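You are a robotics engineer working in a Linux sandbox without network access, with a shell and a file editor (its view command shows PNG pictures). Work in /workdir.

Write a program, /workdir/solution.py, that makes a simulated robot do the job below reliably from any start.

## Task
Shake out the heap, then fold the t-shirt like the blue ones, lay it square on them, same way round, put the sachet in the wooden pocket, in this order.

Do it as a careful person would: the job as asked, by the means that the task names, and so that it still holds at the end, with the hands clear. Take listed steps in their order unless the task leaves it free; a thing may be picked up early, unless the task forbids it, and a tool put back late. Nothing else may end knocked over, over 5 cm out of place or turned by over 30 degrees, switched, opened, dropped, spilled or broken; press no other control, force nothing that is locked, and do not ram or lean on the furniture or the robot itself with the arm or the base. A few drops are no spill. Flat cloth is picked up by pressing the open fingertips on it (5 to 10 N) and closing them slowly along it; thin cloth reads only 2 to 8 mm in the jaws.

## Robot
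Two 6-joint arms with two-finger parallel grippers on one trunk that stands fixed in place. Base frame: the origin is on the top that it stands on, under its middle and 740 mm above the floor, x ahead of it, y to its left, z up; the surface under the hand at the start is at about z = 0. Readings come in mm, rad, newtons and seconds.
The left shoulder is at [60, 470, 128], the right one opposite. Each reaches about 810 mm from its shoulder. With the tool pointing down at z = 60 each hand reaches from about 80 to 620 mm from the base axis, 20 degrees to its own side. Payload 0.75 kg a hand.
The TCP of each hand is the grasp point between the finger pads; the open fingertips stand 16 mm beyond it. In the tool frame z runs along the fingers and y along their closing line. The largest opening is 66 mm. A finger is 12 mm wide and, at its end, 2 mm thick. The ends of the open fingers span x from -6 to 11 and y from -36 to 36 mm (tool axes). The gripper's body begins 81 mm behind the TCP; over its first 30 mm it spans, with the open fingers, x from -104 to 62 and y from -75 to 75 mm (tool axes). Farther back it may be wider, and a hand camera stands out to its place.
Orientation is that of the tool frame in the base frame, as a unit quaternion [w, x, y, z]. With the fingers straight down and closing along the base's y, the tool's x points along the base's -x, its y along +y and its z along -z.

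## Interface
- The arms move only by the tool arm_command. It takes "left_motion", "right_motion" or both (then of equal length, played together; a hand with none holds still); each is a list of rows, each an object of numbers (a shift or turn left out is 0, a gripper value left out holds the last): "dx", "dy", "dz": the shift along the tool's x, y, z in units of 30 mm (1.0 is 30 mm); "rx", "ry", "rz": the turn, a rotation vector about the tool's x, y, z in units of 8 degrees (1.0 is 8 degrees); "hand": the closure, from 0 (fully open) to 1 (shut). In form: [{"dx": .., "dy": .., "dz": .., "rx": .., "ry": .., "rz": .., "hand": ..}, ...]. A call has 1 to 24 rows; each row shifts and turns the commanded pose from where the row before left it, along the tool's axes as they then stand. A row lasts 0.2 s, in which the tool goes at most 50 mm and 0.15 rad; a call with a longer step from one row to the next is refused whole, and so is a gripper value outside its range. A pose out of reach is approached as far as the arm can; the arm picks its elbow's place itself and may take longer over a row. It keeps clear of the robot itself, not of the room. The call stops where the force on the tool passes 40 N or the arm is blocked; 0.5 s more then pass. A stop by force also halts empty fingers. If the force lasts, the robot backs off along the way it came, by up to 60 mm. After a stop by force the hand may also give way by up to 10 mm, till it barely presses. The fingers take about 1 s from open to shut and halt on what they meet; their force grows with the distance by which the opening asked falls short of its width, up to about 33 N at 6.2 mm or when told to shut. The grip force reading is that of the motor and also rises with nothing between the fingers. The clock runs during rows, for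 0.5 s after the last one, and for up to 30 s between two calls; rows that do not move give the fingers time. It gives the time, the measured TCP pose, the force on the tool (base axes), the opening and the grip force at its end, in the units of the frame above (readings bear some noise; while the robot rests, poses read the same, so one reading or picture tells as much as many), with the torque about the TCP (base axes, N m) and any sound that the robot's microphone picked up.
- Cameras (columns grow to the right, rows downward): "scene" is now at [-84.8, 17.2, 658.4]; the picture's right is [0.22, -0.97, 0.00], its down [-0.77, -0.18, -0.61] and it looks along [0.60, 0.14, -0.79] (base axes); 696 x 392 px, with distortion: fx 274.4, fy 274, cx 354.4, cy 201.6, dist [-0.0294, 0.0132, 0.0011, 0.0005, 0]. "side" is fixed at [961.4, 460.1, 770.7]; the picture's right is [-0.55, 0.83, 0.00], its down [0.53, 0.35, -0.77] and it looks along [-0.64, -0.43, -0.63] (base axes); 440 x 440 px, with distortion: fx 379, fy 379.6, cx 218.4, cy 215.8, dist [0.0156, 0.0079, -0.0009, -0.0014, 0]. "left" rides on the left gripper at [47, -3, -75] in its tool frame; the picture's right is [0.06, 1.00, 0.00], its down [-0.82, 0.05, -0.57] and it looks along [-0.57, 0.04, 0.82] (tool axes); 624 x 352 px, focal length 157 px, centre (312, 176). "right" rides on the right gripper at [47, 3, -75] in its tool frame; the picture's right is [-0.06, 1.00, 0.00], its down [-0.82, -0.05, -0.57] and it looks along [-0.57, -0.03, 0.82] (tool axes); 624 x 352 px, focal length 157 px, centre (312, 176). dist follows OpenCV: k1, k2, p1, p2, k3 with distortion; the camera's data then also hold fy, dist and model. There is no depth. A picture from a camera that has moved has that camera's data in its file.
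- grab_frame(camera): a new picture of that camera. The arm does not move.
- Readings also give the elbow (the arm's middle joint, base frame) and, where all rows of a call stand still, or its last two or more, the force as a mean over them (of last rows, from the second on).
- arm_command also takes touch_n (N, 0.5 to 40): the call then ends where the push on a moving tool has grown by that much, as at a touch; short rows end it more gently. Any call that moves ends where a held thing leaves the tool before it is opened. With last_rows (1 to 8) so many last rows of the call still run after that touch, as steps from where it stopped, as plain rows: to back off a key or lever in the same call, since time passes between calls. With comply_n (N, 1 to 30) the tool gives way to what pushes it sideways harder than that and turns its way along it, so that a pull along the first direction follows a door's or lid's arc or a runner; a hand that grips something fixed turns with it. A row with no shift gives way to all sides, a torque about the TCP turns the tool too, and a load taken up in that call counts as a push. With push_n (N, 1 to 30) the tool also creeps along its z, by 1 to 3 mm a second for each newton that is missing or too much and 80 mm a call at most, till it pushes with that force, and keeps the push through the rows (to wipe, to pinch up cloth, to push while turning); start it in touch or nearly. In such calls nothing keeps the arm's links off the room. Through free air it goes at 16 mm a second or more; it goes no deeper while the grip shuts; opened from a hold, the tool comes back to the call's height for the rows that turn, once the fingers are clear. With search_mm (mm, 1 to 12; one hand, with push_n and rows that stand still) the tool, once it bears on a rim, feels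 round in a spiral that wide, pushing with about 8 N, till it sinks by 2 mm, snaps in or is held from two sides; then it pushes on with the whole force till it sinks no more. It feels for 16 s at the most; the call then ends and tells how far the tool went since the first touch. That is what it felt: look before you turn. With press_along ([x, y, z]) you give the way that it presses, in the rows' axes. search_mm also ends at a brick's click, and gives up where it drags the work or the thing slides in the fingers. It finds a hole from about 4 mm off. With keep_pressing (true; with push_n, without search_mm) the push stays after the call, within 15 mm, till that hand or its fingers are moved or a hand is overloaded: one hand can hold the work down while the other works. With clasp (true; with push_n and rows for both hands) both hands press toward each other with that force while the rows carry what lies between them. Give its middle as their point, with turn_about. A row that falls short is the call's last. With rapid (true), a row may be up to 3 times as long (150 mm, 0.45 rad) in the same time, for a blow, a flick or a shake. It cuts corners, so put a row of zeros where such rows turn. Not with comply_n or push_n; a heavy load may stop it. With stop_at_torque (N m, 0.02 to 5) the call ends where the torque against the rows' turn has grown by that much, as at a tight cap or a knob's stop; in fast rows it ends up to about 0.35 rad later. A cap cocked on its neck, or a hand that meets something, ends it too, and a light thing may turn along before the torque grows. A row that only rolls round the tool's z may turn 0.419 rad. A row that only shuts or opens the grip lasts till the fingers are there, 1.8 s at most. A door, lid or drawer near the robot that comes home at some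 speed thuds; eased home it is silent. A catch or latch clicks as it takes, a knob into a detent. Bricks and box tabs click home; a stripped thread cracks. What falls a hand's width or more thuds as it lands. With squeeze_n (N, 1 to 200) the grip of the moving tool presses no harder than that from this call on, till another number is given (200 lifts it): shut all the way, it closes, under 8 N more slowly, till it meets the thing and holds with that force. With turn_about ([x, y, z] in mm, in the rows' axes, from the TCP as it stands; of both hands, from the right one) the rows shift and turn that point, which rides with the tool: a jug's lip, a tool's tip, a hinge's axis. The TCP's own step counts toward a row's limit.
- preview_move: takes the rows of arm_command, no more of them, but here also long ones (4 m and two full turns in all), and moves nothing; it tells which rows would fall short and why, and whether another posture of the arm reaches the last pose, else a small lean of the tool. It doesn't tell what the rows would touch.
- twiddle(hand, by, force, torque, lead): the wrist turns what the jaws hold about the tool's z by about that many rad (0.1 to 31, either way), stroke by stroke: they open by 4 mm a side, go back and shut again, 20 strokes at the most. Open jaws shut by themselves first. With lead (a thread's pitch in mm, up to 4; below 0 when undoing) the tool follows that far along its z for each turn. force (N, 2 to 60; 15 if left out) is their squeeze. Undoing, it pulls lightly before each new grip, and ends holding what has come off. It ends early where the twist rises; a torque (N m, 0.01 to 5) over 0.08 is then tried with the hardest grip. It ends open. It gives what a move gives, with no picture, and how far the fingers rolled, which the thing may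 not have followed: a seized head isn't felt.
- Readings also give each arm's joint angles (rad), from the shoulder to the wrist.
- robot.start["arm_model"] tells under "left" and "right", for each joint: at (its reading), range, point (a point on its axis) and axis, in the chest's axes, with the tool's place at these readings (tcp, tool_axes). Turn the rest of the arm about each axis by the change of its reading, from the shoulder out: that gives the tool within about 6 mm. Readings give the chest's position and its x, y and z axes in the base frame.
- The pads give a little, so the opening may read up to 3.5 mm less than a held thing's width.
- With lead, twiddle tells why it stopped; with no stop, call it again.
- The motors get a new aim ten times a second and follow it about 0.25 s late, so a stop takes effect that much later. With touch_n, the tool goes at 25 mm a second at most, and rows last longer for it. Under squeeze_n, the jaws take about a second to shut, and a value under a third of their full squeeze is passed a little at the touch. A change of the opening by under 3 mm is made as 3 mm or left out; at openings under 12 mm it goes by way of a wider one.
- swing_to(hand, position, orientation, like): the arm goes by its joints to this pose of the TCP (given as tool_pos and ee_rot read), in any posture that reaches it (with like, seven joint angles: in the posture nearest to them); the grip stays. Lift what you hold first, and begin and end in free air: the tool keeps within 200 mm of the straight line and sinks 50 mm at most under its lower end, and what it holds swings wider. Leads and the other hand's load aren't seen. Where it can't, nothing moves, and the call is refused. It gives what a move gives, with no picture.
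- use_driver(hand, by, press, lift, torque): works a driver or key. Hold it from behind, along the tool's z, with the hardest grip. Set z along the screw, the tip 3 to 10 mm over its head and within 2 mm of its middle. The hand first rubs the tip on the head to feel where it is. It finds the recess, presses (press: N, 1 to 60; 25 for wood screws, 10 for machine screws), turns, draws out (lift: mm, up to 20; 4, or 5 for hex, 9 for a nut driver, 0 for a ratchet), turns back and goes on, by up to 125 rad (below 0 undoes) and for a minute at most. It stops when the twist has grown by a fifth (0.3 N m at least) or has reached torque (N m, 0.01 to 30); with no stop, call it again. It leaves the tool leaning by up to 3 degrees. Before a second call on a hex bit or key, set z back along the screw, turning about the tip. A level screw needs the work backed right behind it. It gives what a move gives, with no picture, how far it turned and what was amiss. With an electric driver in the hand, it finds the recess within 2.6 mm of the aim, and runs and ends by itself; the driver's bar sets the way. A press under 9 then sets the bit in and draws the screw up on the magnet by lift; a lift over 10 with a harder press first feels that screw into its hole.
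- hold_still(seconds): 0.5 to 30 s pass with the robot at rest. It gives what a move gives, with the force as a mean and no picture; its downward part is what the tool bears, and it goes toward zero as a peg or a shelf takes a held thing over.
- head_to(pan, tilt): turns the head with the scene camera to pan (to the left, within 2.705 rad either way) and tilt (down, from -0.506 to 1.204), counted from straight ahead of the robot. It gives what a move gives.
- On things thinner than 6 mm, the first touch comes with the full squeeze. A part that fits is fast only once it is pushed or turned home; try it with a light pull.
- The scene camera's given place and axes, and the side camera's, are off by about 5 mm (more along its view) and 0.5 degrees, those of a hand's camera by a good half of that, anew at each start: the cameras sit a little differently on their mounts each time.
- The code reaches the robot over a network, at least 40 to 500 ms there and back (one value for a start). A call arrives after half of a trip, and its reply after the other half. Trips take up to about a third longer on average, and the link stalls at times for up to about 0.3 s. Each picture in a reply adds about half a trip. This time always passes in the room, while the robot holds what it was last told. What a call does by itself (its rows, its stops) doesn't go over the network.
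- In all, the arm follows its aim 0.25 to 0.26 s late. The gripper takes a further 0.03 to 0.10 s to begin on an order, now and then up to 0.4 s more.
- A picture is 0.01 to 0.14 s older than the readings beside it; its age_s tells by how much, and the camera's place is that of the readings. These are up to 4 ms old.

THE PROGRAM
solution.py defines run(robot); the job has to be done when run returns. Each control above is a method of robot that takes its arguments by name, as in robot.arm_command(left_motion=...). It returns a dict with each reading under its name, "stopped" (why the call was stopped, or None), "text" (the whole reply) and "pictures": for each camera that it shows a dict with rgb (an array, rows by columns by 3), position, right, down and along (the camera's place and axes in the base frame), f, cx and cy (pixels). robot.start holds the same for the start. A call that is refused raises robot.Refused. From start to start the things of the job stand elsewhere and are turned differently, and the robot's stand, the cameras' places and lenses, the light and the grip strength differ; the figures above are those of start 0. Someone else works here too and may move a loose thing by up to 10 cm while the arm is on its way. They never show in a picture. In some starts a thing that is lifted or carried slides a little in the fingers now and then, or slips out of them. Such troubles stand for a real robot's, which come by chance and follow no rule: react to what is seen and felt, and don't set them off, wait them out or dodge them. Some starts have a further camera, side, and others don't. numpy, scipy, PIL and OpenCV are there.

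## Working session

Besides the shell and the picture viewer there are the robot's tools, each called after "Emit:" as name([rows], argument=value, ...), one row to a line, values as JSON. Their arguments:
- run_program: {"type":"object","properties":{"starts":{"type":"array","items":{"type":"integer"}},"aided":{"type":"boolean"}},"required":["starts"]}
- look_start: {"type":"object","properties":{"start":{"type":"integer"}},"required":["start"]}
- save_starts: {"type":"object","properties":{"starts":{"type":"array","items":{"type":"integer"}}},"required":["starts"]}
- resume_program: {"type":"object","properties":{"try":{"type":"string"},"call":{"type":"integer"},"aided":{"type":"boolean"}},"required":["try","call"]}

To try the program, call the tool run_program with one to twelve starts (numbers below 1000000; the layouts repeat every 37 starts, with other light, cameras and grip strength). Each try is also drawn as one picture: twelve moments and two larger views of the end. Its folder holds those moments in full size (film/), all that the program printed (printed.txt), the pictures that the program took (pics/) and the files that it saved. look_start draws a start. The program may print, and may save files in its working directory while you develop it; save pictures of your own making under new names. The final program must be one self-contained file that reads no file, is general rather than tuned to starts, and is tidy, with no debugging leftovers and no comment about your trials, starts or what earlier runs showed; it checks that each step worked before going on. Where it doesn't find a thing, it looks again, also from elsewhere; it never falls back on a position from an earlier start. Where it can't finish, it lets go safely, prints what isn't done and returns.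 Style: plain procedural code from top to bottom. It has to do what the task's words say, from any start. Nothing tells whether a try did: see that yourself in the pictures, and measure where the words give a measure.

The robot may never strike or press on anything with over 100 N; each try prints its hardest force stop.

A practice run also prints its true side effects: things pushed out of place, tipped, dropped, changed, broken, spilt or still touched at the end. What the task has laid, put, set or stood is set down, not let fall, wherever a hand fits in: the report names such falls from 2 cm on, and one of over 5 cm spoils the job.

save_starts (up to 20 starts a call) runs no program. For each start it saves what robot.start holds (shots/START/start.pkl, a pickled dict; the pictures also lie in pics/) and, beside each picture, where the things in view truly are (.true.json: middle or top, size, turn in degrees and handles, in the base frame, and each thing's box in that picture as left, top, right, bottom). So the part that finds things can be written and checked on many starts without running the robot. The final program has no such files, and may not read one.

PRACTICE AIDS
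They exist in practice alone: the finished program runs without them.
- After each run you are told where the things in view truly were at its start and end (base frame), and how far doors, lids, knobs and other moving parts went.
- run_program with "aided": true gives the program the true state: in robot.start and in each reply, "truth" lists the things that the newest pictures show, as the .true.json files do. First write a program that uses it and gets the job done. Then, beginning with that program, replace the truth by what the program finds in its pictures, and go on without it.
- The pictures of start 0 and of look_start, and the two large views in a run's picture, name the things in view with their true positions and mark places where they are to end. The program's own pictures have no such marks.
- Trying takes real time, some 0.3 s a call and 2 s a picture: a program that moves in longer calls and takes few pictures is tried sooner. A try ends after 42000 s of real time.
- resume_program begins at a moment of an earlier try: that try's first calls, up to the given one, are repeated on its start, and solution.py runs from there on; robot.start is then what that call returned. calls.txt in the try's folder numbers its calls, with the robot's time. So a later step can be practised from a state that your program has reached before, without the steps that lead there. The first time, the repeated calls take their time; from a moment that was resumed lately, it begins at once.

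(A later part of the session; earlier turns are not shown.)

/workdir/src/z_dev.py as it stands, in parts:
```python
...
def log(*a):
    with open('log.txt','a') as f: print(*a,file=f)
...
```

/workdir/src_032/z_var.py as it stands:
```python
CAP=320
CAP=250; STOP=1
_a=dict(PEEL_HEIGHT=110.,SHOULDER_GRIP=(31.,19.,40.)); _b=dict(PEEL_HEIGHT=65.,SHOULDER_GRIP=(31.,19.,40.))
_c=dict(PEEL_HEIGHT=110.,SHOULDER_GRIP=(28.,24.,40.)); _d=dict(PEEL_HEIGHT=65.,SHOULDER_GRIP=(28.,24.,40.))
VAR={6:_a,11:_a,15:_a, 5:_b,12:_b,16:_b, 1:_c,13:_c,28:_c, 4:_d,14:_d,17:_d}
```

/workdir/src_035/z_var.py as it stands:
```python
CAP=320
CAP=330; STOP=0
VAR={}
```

View /workdir/view/a.png

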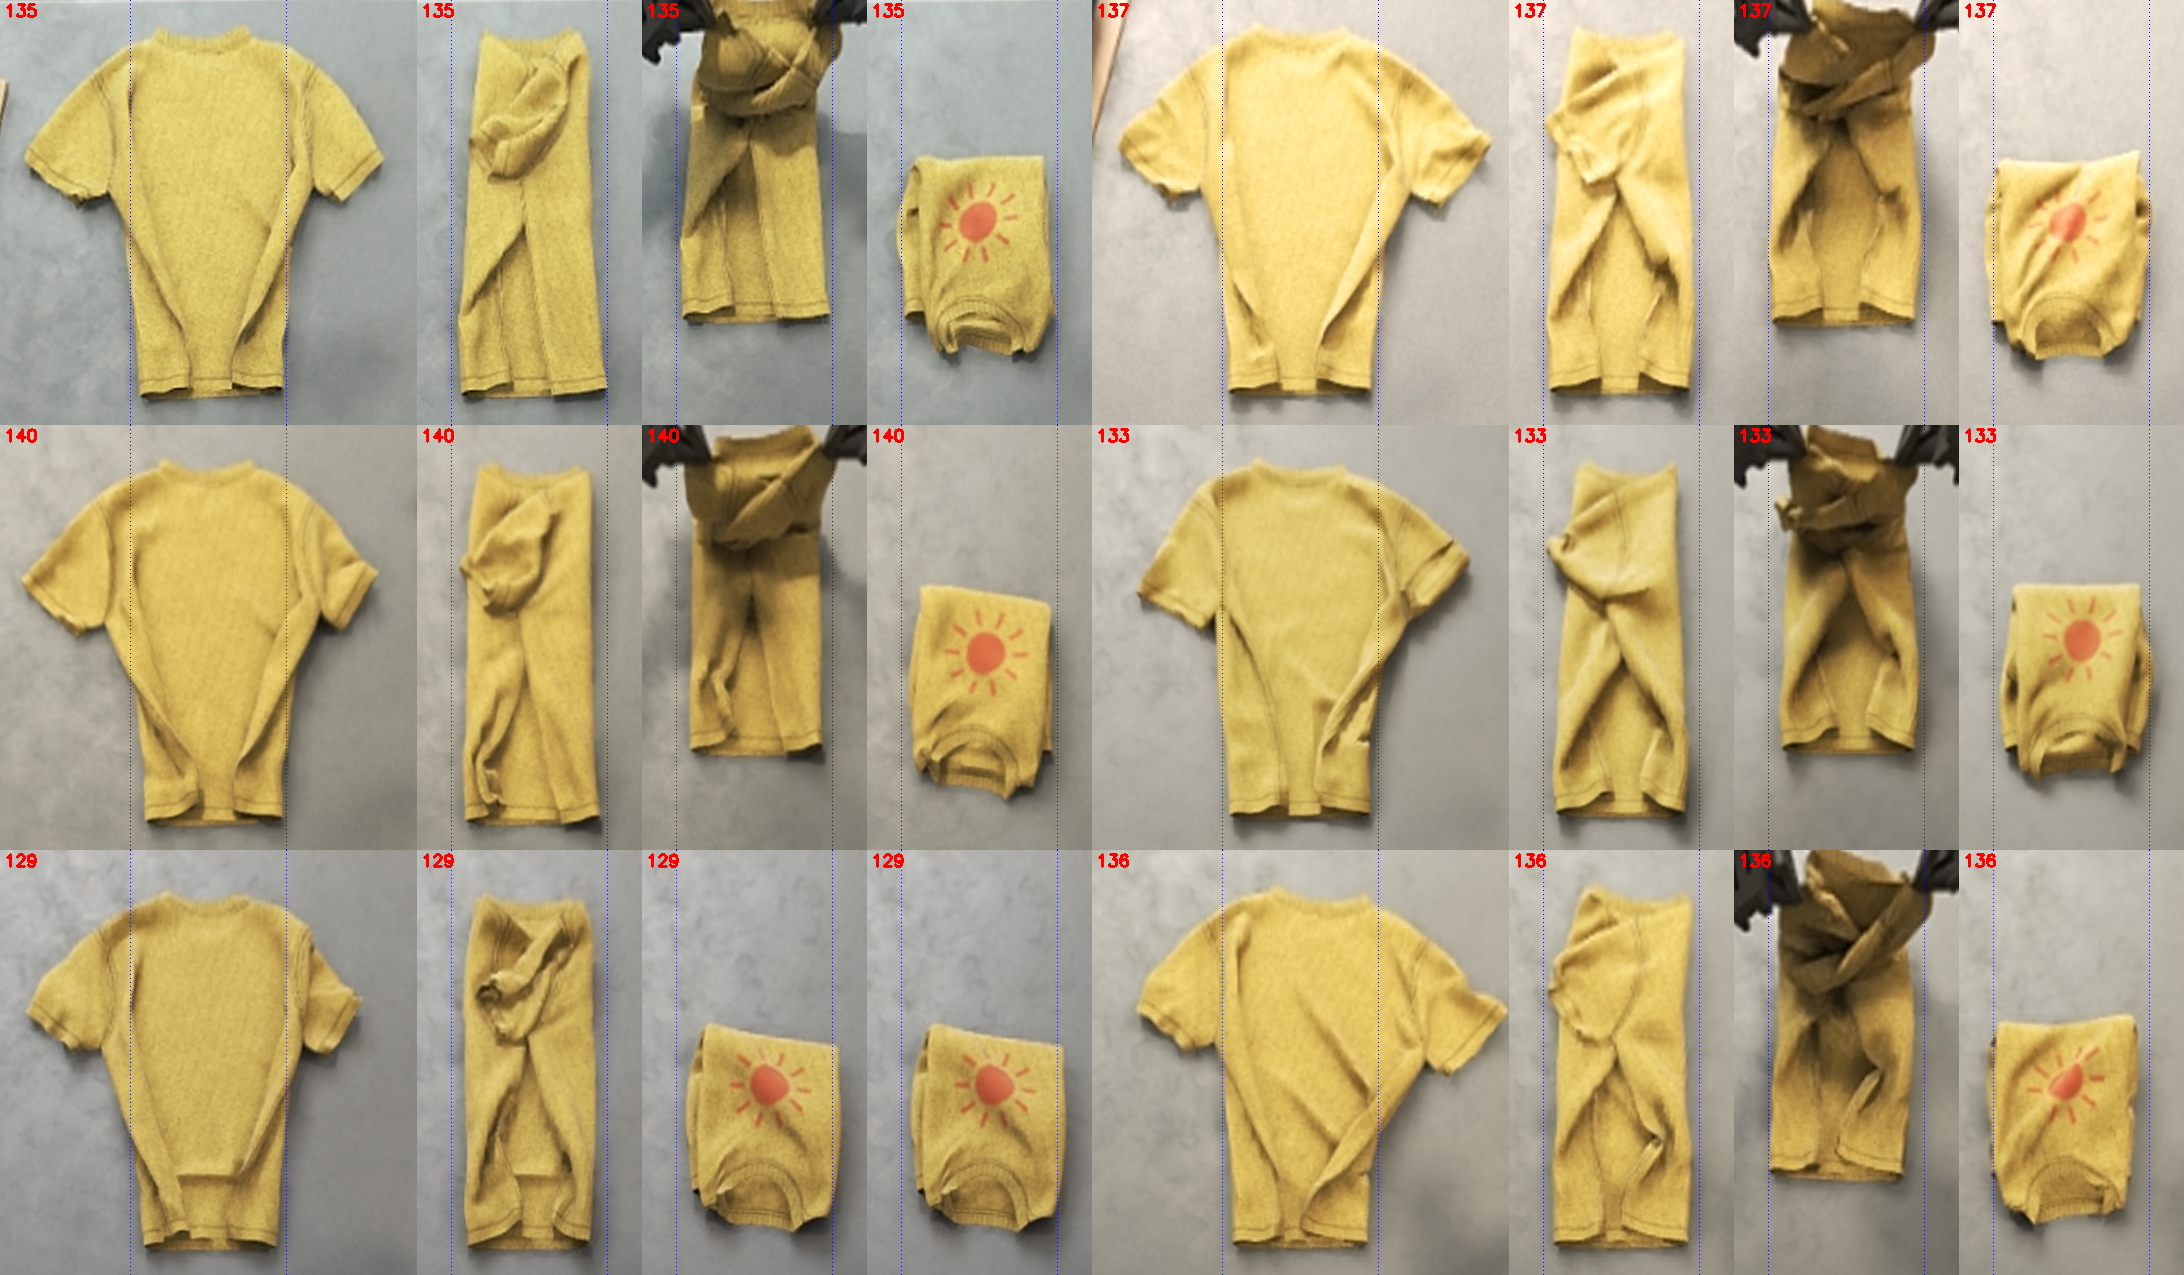

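```bash
cd /workdir/runs; cat > ../dev/fstat.py <<'E'
import re,sys,numpy as np,collections
SH={'l':np.array([60,470]),'r':np.array([60,-470])}
R=[];K=[]
for r in sys.argv[1:]:
    L=open(r+'/log.txt').read().splitlines(); stage='?'; hist={'l':[],'r':[]}
    for i,l in enumerate(L):
        if l.startswith('=='):
            for k,v in(('shake out','heap'),('sides waist','waist'),('sides cuff','cuff'),('strip','shoulder'),('board','fold'),('packet','fold')):
                if k in l: stage=v
        if 'match' in l and stage=='heap': stage='hem'
        if l.startswith('[down]') or l.startswith('[pinch]'):
            for k in(1,2):
                m=re.match(r'\s+([lr]) tip=\[([^\]]*)\] err=\[([^\]]*)\] F=\[([^\]]*)\] w=([\d.]+)',L[i+k]) if i+k<len(L) else None
                if not m: break
                h=m[1]; p=np.array(m[2].split(),float); e=np.array(m[3].split(),float); F=np.array(m[4].split(','),float); d=np.linalg.norm(p[:2]-SH[h])
                if l.startswith('[down]'):
                    if hist[h]: K.append((stage,d,(p[2]-e[2])-hist[h][-1][0],F[2]-hist[h][-1][1],hist[h][-1][1]))
                    hist[h].append((p[2]-e[2],F[2]))
                else:
                    R.append((stage,d,hist[h][-1][1],F[2],np.linalg.norm(F),float(m[5]),len(hist[h]),r,h)); hist[h]=[]
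for s in('heap','hem','waist','cuff','shoulder','fold'):
    v=np.array([x[1:7] for x in R if x[0]==s]); k=np.array([x[1:] for x in K if x[0]==s])
    print(s,len(v),'dist',np.percentile(v[:,0],[5,50,95]).round(),'Fdown',np.percentile(v[:,1],[5,50,95,100]).round(),'Fpinch',np.percentile(v[:,2],[5,50,95,100]).round(),'|F|',np.percentile(v[:,3],[50,95,100]).round(),'step',np.median(k[:,1]).round(1),'dF',np.percentile(k[:,2],[10,50,90]).round())
    for a,b in((0,9),(9,13),(13,17),(17,99)):
        w=v[(v[:,1]>=a)&(v[:,1]<b),4]
        if len(w): print('     Fdown',a,b,'n',len(w),'w med',np.median(w),'poor',(w<1.5).sum())
k=np.array([x[1:] for x in K if x[0] in('hem','waist','cuff','shoulder')])
for a,b in((250,340),(340,400),(400,470),(470,550),(550,750)):
    q=k[(k[:,0]>=a)&(k[:,0]<b)]; print(a,b,len(q),'step',np.median(q[:,1]).round(1),'F after',np.percentile(q[:,2]+q[:,3],[10,50,90,100]).round())
E
python3 ../dev/fstat.py 025_* 027_* 032_* 035_* 036_* 2>&1 | tail -50; grep -l "force on the tool passed" 02[57]_*/log.txt 03*/log.txt | xargs grep -h -o "STOPPED.*limit at [0-9]* N"
```

```text
heap 222 dist [275. 471. 698.] Fdown [ 7. 11. 24. 29.] Fpinch [ 7. 11. 14. 20.] |F| [13. 19. 26.] step -6.8 dF [ 4.  7. 20.]
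     Fdown 0 9 n 40 w med 3.05 poor 0
     Fdown 9 13 n 131 w med 2.9 poor 5
     Fdown 13 17 n 21 w med 2.9 poor 3
     Fdown 17 99 n 30 w med 2.3499999999999996 poor 5
hem 184 dist [335. 508. 590.] Fdown [ 8. 13. 21. 22.] Fpinch [ 6. 10. 14. 17.] |F| [12. 17. 21.] step -8.2 dF [ 4. 11. 19.]
     Fdown 0 9 n 28 w med 2.4 poor 2
     Fdown 9 13 n 61 w med 2.2 poor 5
     Fdown 13 17 n 54 w med 2.3 poor 4
     Fdown 17 99 n 41 w med 2.2 poor 5
waist 122 dist [286. 342. 416.] Fdown [ 8. 16. 23. 25.] Fpinch [10. 14. 18. 21.] |F| [16. 20. 23.] step -3.1 dF [ 8. 14. 19.]
     Fdown 0 9 n 9 w med 2.1 poor 1
     Fdown 9 13 n 23 w med 2.0 poor 1
     Fdown 13 17 n 47 w med 2.2 poor 1
     Fdown 17 99 n 43 w med 2.1 poor 1
cuff 122 dist [387. 445. 497.] Fdown [ 7. 13. 20. 21.] Fpinch [ 7. 12. 15. 16.] |F| [13. 17. 18.] step -6.2 dF [ 5. 12. 18.]
     Fdown 0 9 n 24 w med 2.0 poor 2
     Fdown 9 13 n 41 w med 2.3 poor 1
     Fdown 13 17 n 35 w med 2.0 poor 1
     Fdown 17 99 n 22 w med 2.05 poor 1
shoulder 140 dist [563. 623. 701.] Fdown [ 8. 14. 20. 21.] Fpinch [10. 13. 16. 16.] |F| [15. 18. 19.] step -12.3 dF [ 6. 12. 16.]
     Fdown 0 9 n 15 w med 2.2 poor 4
     Fdown 9 13 n 47 w med 2.7 poor 6
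     Fdown 13 17 n 59 w med 2.4 poor 7
     Fdown 17 99 n 19 w med 2.4 poor 0
fold 110 dist [450. 511. 587.] Fdown [ 7. 10. 16. 36.] Fpinch [10. 14. 16. 19.] |F| [17. 20. 21.] step -8.3 dF [ 3.  7. 10.]
     Fdown 0 9 n 42 w med 6.4 poor 1
     Fdown 9 13 n 56 w med 6.4 poor 0
     Fdown 13 17 n 8 w med 5.75 poor 0
     Fdown 17 99 n 4 w med 6.95 poor 1
250 340 43 step -3.0 F after [10. 16. 21. 22.]
340 400 32 step -5.4 F after [ 9. 18. 23. 25.]
400 470 40 step -6.3 F after [10. 17. 21. 23.]
470 550 55 step -8.5 F after [10. 17. 21. 22.]
550 750 90 step -11.9 F after [11. 14. 20. 22.]
STOPPED 164.4 stopped in row 4 (left hand): the force on the tool passed its limit at 40 N
STOPPED 174.6 stopped in row 5 (left hand): the force on the tool passed its limit at 40 N
STOPPED 204.5 stopped in row 3 (left hand): the force on the tool passed its limit at 50 N
STOPPED 203.5 stopped in row 3 (left hand): the force on the tool passed its limit at 48 N
STOPPED 143.1 stopped in row 4 (right hand): the force on the tool passed its limit at 52 N
STOPPED 222.6 stopped in row 3 (left hand): the force on the tool passed its limit at 48 N
STOPPED 127.4 stopped in row 2 (left hand): the force on the tool passed its limit at 40 N
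STOPPED 84.4 stopped in row 3 (right hand): the force on the tool passed its limit at 66 N
```

```bash
cd /workdir && cat build.sh && wc -l src/* && cat src/z_var.py && cat src/a_head.py
```

```text
#!/bin/bash
# build.sh dev|final [extra files]
cd /workdir/src
if [ "$1" = final ]; then cat a_head.py b_vision.py c_steps.py | grep -v '  #dev$' > /workdir/solution.py
else shift; cat a_head.py b_vision.py c_steps.py z_dev.py z_var.py "$@" > /workdir/solution.py; fi
python3 -m py_compile /workdir/solution.py && wc -l /workdir/solution.py && date
  355 src/a_head.py
  442 src/b_vision.py
  760 src/c_steps.py
   14 src/x_exp.py
   29 src/x_short.py
   66 src/z_dev.py
    2 src/z_var.py
 1668 total
CAP=330; STOP=1
VAR={L%37:dict(PROBE=1) for L in (130,133,135,137,140)}
"""Shake out a t-shirt, fold it, lay it on its pile and put the sachet in the wooden pocket.

Both hands spread the heap, take the shirt by its hem, shake it and lay it out front down. They fold in its sides and
carry the shoulders over the hem. Only one arm reaches the pile, so the board under it is slid nearer while both hands
lift the folded shirt onto the pile, and is then slid back. The sachet comes last.

Lengths are in mm and headings in degrees. A frame is (x, y, heading) on the table; in it, u runs along the heading
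and v to its left. A hand's place is that of its fingertips. A step that fails raises RuntimeError with the reason.
"""
import re
from contextlib import suppress

import cv2
import numpy as np
from numpy.linalg import norm
from scipy import ndimage, optimize
from scipy.spatial.transform import Rotation

HANDS = ('left', 'right')
SIDE = {'left': 1, 'right': -1}
SHOULDER = {'left': np.array([60., 470., 128.]), 'right': np.array([60., -470., 128.])}
UPPER_ARM, FOREARM, WRIST_TO_TIP, TCP_TO_TIP = 305.9, 300., 216., 16.
FULL_OPENING = 66.
FAST = 95.                                  # mm a row, in free air
SHORTFALL = r'(left|right) hand out of reach.*?\(row (\d+).*?short by ([\d.]+) mm and ([\d.]+) rad'

SHIRT_WIDTH = 316.
PILE = np.array([229., 189.])
PILE_TOP = 50.
BOARD = np.array([340., 230.])
BOARD_TOP, POCKET_FLOOR = 6., 8.
BOARD_MIDDLE, PILE_MIDDLE = 129., 177.      # how far these lie beyond the middle of the pocket

HEM_GRIP = 17., 21., 72.                    # grips on corners: how far in from the end and the side, and how slanting
SHOULDER_GRIP = 31., 19., 40.
FOLD_BITE, FOLD_SPAN = 31., 60.             # grips on the last fold: how far in from it, and how far off the middle
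FOLD_TILTS = 14, 38                         # the hands lean apart there to clear each other
WAIST_LINE, CUFF_LINE = 82., 67.            # how far off the middle the sides are folded
PAST_HEM = 20.                              # how far the shoulders are carried past the hem, to give the pile's length
PEEL_HEIGHT = 110.                          # how high they are carried
STRETCH = 6.                                # how far each hand draws outward to keep the cloth between them taut
CUFF = np.array([290., 232.])               # where a cuff is on the flat shirt, from the middle of the hem

CELL = 2.                                   # the grid on which the table is seen from above
ORIGIN = np.array([-100., -700.])
GRID = np.stack(np.meshgrid(np.arange(-100, 880, CELL), np.arange(-700, 700, CELL)), -1)

S = {}                                      # the robot, its newest readings, its orders and what it has learnt


# Geometry

def vec(*values):
    return np.array(values, float)


def unit(v):
    return v / max(norm(v), 1e-9)


def perp(v):
    return vec(-v[1], v[0])


def along(degrees):
    return vec(np.cos(np.radians(degrees)), np.sin(np.radians(degrees)))


def heading(v):
    return float(np.degrees(np.arctan2(v[1], v[0])))


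def on_level(xy, z):
    xy = np.asarray(xy, float)[..., :2]
    return np.concatenate([xy, np.full(xy.shape[:-1] + (1,), float(z))], -1)


def place(points, frame):
    """Points given in a frame, on the table."""
    points = np.asarray(points, float)
    return frame[:2] + points[..., :1] * along(frame[2]) + points[..., 1:2] * perp(along(frame[2]))


def to_frame(points, frame):
    return (points[..., :2] - frame[:2]) @ np.column_stack([along(frame[2]), perp(along(frame[2]))])


def spot(frame, hand, u, v):
    """The point u along a frame and v out to this hand's side of it."""
    return place((u, v * SIDE[hand]), frame)


def outward(frame, hand):
    return perp(along(frame[2])) * SIDE[hand]


def rotation(vector):
    return Rotation.from_rotvec(vector).as_matrix()


def turn_from(a, b):
    return Rotation.from_matrix(a.T @ b).as_rotvec()


def blend(a, b, share):
    return a @ rotation(share * turn_from(a, b))


def tipped(R, toward, degrees):
    """The orientation R with its fingers swung toward a heading."""
    return rotation(on_level(perp(along(toward)), 0) * -np.radians(degrees)) @ R


def facing(head, tilt=0.):
    """A hand whose fingers close across that heading and lean that far toward it."""
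    return tipped(np.column_stack([on_level(-along(head), 0), on_level(perp(along(head)), 0), (0, 0, -1)]), head, tilt)


# What the arms reach

def bearing(hand, p):
    return heading(p[:2] - SHOULDER[hand][:2])


def distance(hand, p):
    return norm(p[..., :2] - SHOULDER[hand][:2], axis=-1)


def joints(hand, p, R):
    """The joint angles with the elbow up, or None if the arm is too short."""
    wrist = p - WRIST_TO_TIP * R[:, 2] - SHOULDER[hand]
    bend = (wrist @ wrist - UPPER_ARM ** 2 - FOREARM ** 2) / (2 * UPPER_ARM * FOREARM)
    if abs(bend) > 1:
        return None
    pan, elbow = np.arctan2(wrist[1], wrist[0]), np.arccos(bend)
    lean = np.arctan2(norm(wrist[:2]), wrist[2]) - np.arctan2(FOREARM * np.sin(elbow), UPPER_ARM + FOREARM * bend)
    M = (rotation((0, 0, pan)) @ rotation((0, lean + elbow, 0))).T @ R
    return vec(pan, lean - 0.197, elbow + 0.197, np.arctan2(M[1, 2], M[0, 2]), np.arccos(np.clip(M[2, 2], -1, 1)),
               np.arctan2(M[2, 1], -M[2, 0]))


def reaches(hand, p, R):
    q = joints(hand, p, R)
    return q is not None and (q[1:] > (-1.7, 0.72, -2.8, 0.15, -2.95)).all() \
        and (q[1:] < (1.17, 2.9, 2.8, 2.12, 2.95)).all()


def leaning(hand, points, head, wish=0, pitch=(0, 0), most=56):
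    """A hand with that heading, tilted as nearly as wished as lets it reach all the points."""
    for tilt in sorted(range(0, most + 1, 2), key=lambda tilt: max(tilt - wish, 3 * (wish - tilt))):
        R = tipped(facing(head, tilt), *pitch)
        if all(reaches(hand, p, R) for p in points):
            break
    else: log('   no reach', hand, np.round(points))  #dev
    return R


def laying(hand, frame, yaw, tilt, pitch):
    """A hand that holds a near corner of cloth which lies along the frame."""
    return tipped(facing(frame[2] - (90 + yaw) * SIDE[hand], tilt), frame[2] - yaw * SIDE[hand], pitch)


def point(xy, z, R, closed=None, pace=None):
    """A waypoint; without a closure the fingers stay as they are."""
    return on_level(xy, z), R, closed, pace


def way(hand, xy, z, R, closed=None, pace=None):
    """A waypoint, tilted away from the shoulder or even drawn toward it if the arm needs that."""
    outwards = bearing(hand, xy)
    poses = ((on_level(xy[:2] - nearer * along(outwards), z), tipped(R, outwards, tilt))
             for nearer in range(0, 60, 6) for tilt in range(0, 80, 2))
    return *next((pose for pose in poses if reaches(hand, *pose)), (on_level(xy, z), R)), closed, pace


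def aloft(hand, xy, z, tilt):
    """A waypoint with the hand pointing away from its shoulder."""
    return point(xy, z, leaning(hand, [on_level(xy, z)], bearing(hand, xy), tilt, most=88))


def raised(hand, z, pace=None):
    p, R = S['aim'][hand]
    return way(hand, p, max(p[2], z), R, None, pace)


def parked(hand, x=200, y=420):
    return point((x, y * SIDE[hand]), 265, facing(-25 * SIDE[hand], 20), None, FAST)


# Moving

def measured(hand):
    w, x, y, z = S['reading'][hand + '_ee_rot']
    R = Rotation.from_quat([x, y, z, w]).as_matrix()
    return S['reading'][hand + '_tool_pos'] + TCP_TO_TIP * R[:, 2], R


def aim(hand):
    return S['aim'][hand][0]


def lag(hand):
    """Where the soft arm has got to, less where it was sent."""
    return measured(hand)[0] - aim(hand)


def force(hand):
    return vec(*S['reading'][hand + '_force'])


def opening(hand):
    return S['reading'][hand + '_gripper_width']


def holds(hand):
    return S['closed'][hand] == 1 and opening(hand) > 0.35


def closure(mm):
    return float(np.clip(1 - mm / FULL_OPENING, 0, 1))


def rows_for(hand, path):
    """The rows that lead a hand through a list of (place, orientation, closure), and whether they are rapid."""
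    rows, rapid = [], False
    for p, R, closed in path:
        p0, R0 = S['aim'][hand]
        shift, turn = R0.T @ (p - p0 - TCP_TO_TIP * (R - R0)[:, 2]), turn_from(R0, R)
        rapid = rapid or norm(shift) > 49.5 or norm(turn) > 0.148
        values = *shift / 30, *np.degrees(turn) / 8, closed
        rows.append(dict(zip(('dx', 'dy', 'dz', 'rx', 'ry', 'rz', 'hand'), map(float, values))))
        S['aim'][hand], S['closed'][hand] = (p, R), closed
    return rows, rapid


def play(paths, **options):
    """Play the hands' paths together; gives the reason if they were cut short. A row may fall a little short."""
    count, done = max(map(len, paths.values())), 0
    paths = {hand: (path + path[-1:] * count)[:count] for hand, path in paths.items()}
    while done < count:
        call = dict(options)
        for hand, path in paths.items():
            call[hand + '_motion'], rapid = rows_for(hand, path[done:done + 24])
            if rapid:
                call['rapid'] = True
            if S['told'][hand] != S['squeeze']:
                call['squeeze_n'] = S['told'][hand] = S['squeeze']
        S['reading'] = S['robot'].arm_command(**call)
        stopped, text = S['reading']['stopped'], S['reading']['text']
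        if not stopped and 'out of reach' not in text:
            done += 24
            continue
        log('   STOPPED', S['reading']['time_s'], stopped, [l for l in text.splitlines() if 'out of reach' in l])  #dev
        S['aim'].update({hand: measured(hand) for hand in paths})
        S['adrift'].update(paths)
        short = {hand: vec(*map(float, figures)) for hand, *figures in re.findall(SHORTFALL, text)}
        if stopped or not short:
            return stopped or 'a place is out of reach'
        done += int(min(row for row, _, _ in short.values()))
        for hand, path in paths.items():
            (p, R, _), (q, Q), (_, mm, angle) = path[done - 1], measured(hand), short.get(hand, (0, 0, 0))
            S['aim'][hand] = p + mm * unit(q - p), R @ rotation(angle * unit(turn_from(R, Q)))
        if any(mm > 15 or angle > 0.15 for _, mm, angle in short.values()):
            return 'a place is out of reach'
    return None


def wrist_turn(hand, a, b):
    """The turn from waypoint a to b, the long way round where the short one passes the wrist's stop."""
    turn, qa, qb = turn_from(a[1], b[1]), joints(hand, *a[:2]), joints(hand, *b[:2])
    if qa is not None and qb is not None and abs(turn[2]) > 1 and abs(qb[5] - qa[5] - turn[2]) > 4:
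        return turn * (1 - 2 * np.pi / norm(turn))
    return turn


def route(ways, pace=45., spin=0.14):
    """Cut equally long lists of waypoints into rows, so that the hands pass them together."""
    now = {hand: (*S['aim'][hand], S['closed'][hand]) for hand in ways}
    paths = {hand: [] for hand in ways}
    for leg in zip(*ways.values()):
        step = min(goal[3] or pace for goal in leg)
        goals = {hand: (p, R, now[hand][2] if closed is None else closed) for hand, (p, R, closed, _) in zip(ways, leg)}
        [log('   unreachable?', h, np.round(g[0]), joints(h, *g[:2])) for h, g in goals.items() if not reaches(h, *g[:2])]  #dev
        turns = {hand: wrist_turn(hand, now[hand], goals[hand]) for hand in ways}
        count = int(np.ceil(max(1, *(norm(goals[hand][0] - now[hand][0]) / step for hand in ways),
                                *(norm(turn) / spin / max(1, step / 50) for turn in turns.values()))))
        for hand, (p, _, closed) in goals.items():
            p0, R0, _ = now[hand]
            paths[hand] += [(p0 + (p - p0) * k, R0 @ rotation(turns[hand] * k), closed)
                            for k in np.arange(1, count + 1) / count]
        now = goals
    return paths


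def insist(trouble):
    if trouble:
        raise RuntimeError(trouble)


def go(ways, pace=45., spin=0.14):
    insist(play(route(ways, pace, spin)))


def carry(ways, pace=45.):
    """Move hands that hold something, and check that they still do."""
    go(ways, pace)
    insist(not all(map(holds, ways)) and 'a hand lost what it held')


def set_fingers(hands, closed, rows=1):
    play({hand: [(*S['aim'][hand], k) for k in np.linspace(S['closed'][hand], closed, rows + 1)[1:]] for hand in hands})


def park(hands, *where):
    """Take open hands up and out of the picture."""
    for _ in range(3):
        if not play(route({hand: [raised(hand, 150, FAST), parked(hand, *where)] for hand in hands})):
            return


def reset_aims():
    """Rows count from the last order, which a stop leaves uncertain; a swing of the parked hand makes it known."""
    robot = S['robot']
    for hand in [hand for hand in S['adrift'] if aim(hand)[2] > 200]:
        p, R = parked(hand)[:2]
        with suppress(robot.Refused):
            S['reading'] = robot.swing_to(hand=hand, position=(p - TCP_TO_TIP * R[:, 2]).tolist(),
                                          orientation=np.roll(Rotation.from_matrix(R).as_quat(), 1).tolist(),
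                                          like=list(map(float, robot.start[hand + '_joint angles'])))
            S['aim'][hand] = measured(hand) if S['reading']['stopped'] else (p, R)
            log('   reset', hand, np.round(lag(hand)), S['reading'][hand + '_joint angles'])  #dev
        S['adrift'].remove(hand)


def let_go(hands, width=24, sweep=None):
    """Open the fingers, draw them out of the cloth by sweep, and park."""
    first, ways = {}, {}
    for hand in hands:
        p, R = S['aim'][hand]
        first[hand] = [(p, R, closure(max(14, opening(hand) + 8) if sweep else width))]
        q = p[:2] + (sweep[hand] if sweep else 0)
        ways[hand] = [way(hand, q, p[2] + 8, R, closure(width), 14), way(hand, q, p[2] + 45, R, None, 30),
                      way(hand, q - 25 * along(bearing(hand, q)), max(125, p[2] + 60), R, None, FAST), parked(hand)]
    if play({hand: first[hand] + rest for hand, rest in route(ways).items()}):
        park(hands)


def shake(times):
    paths = {}
    for hand in HANDS:
        p, R = S['aim'][hand]
        paths[hand] = ([(p - (0, 0, 80), R, 1.)] * 2 + [(p, R, 1.)] * 2) * times
    insist(play(paths))
```

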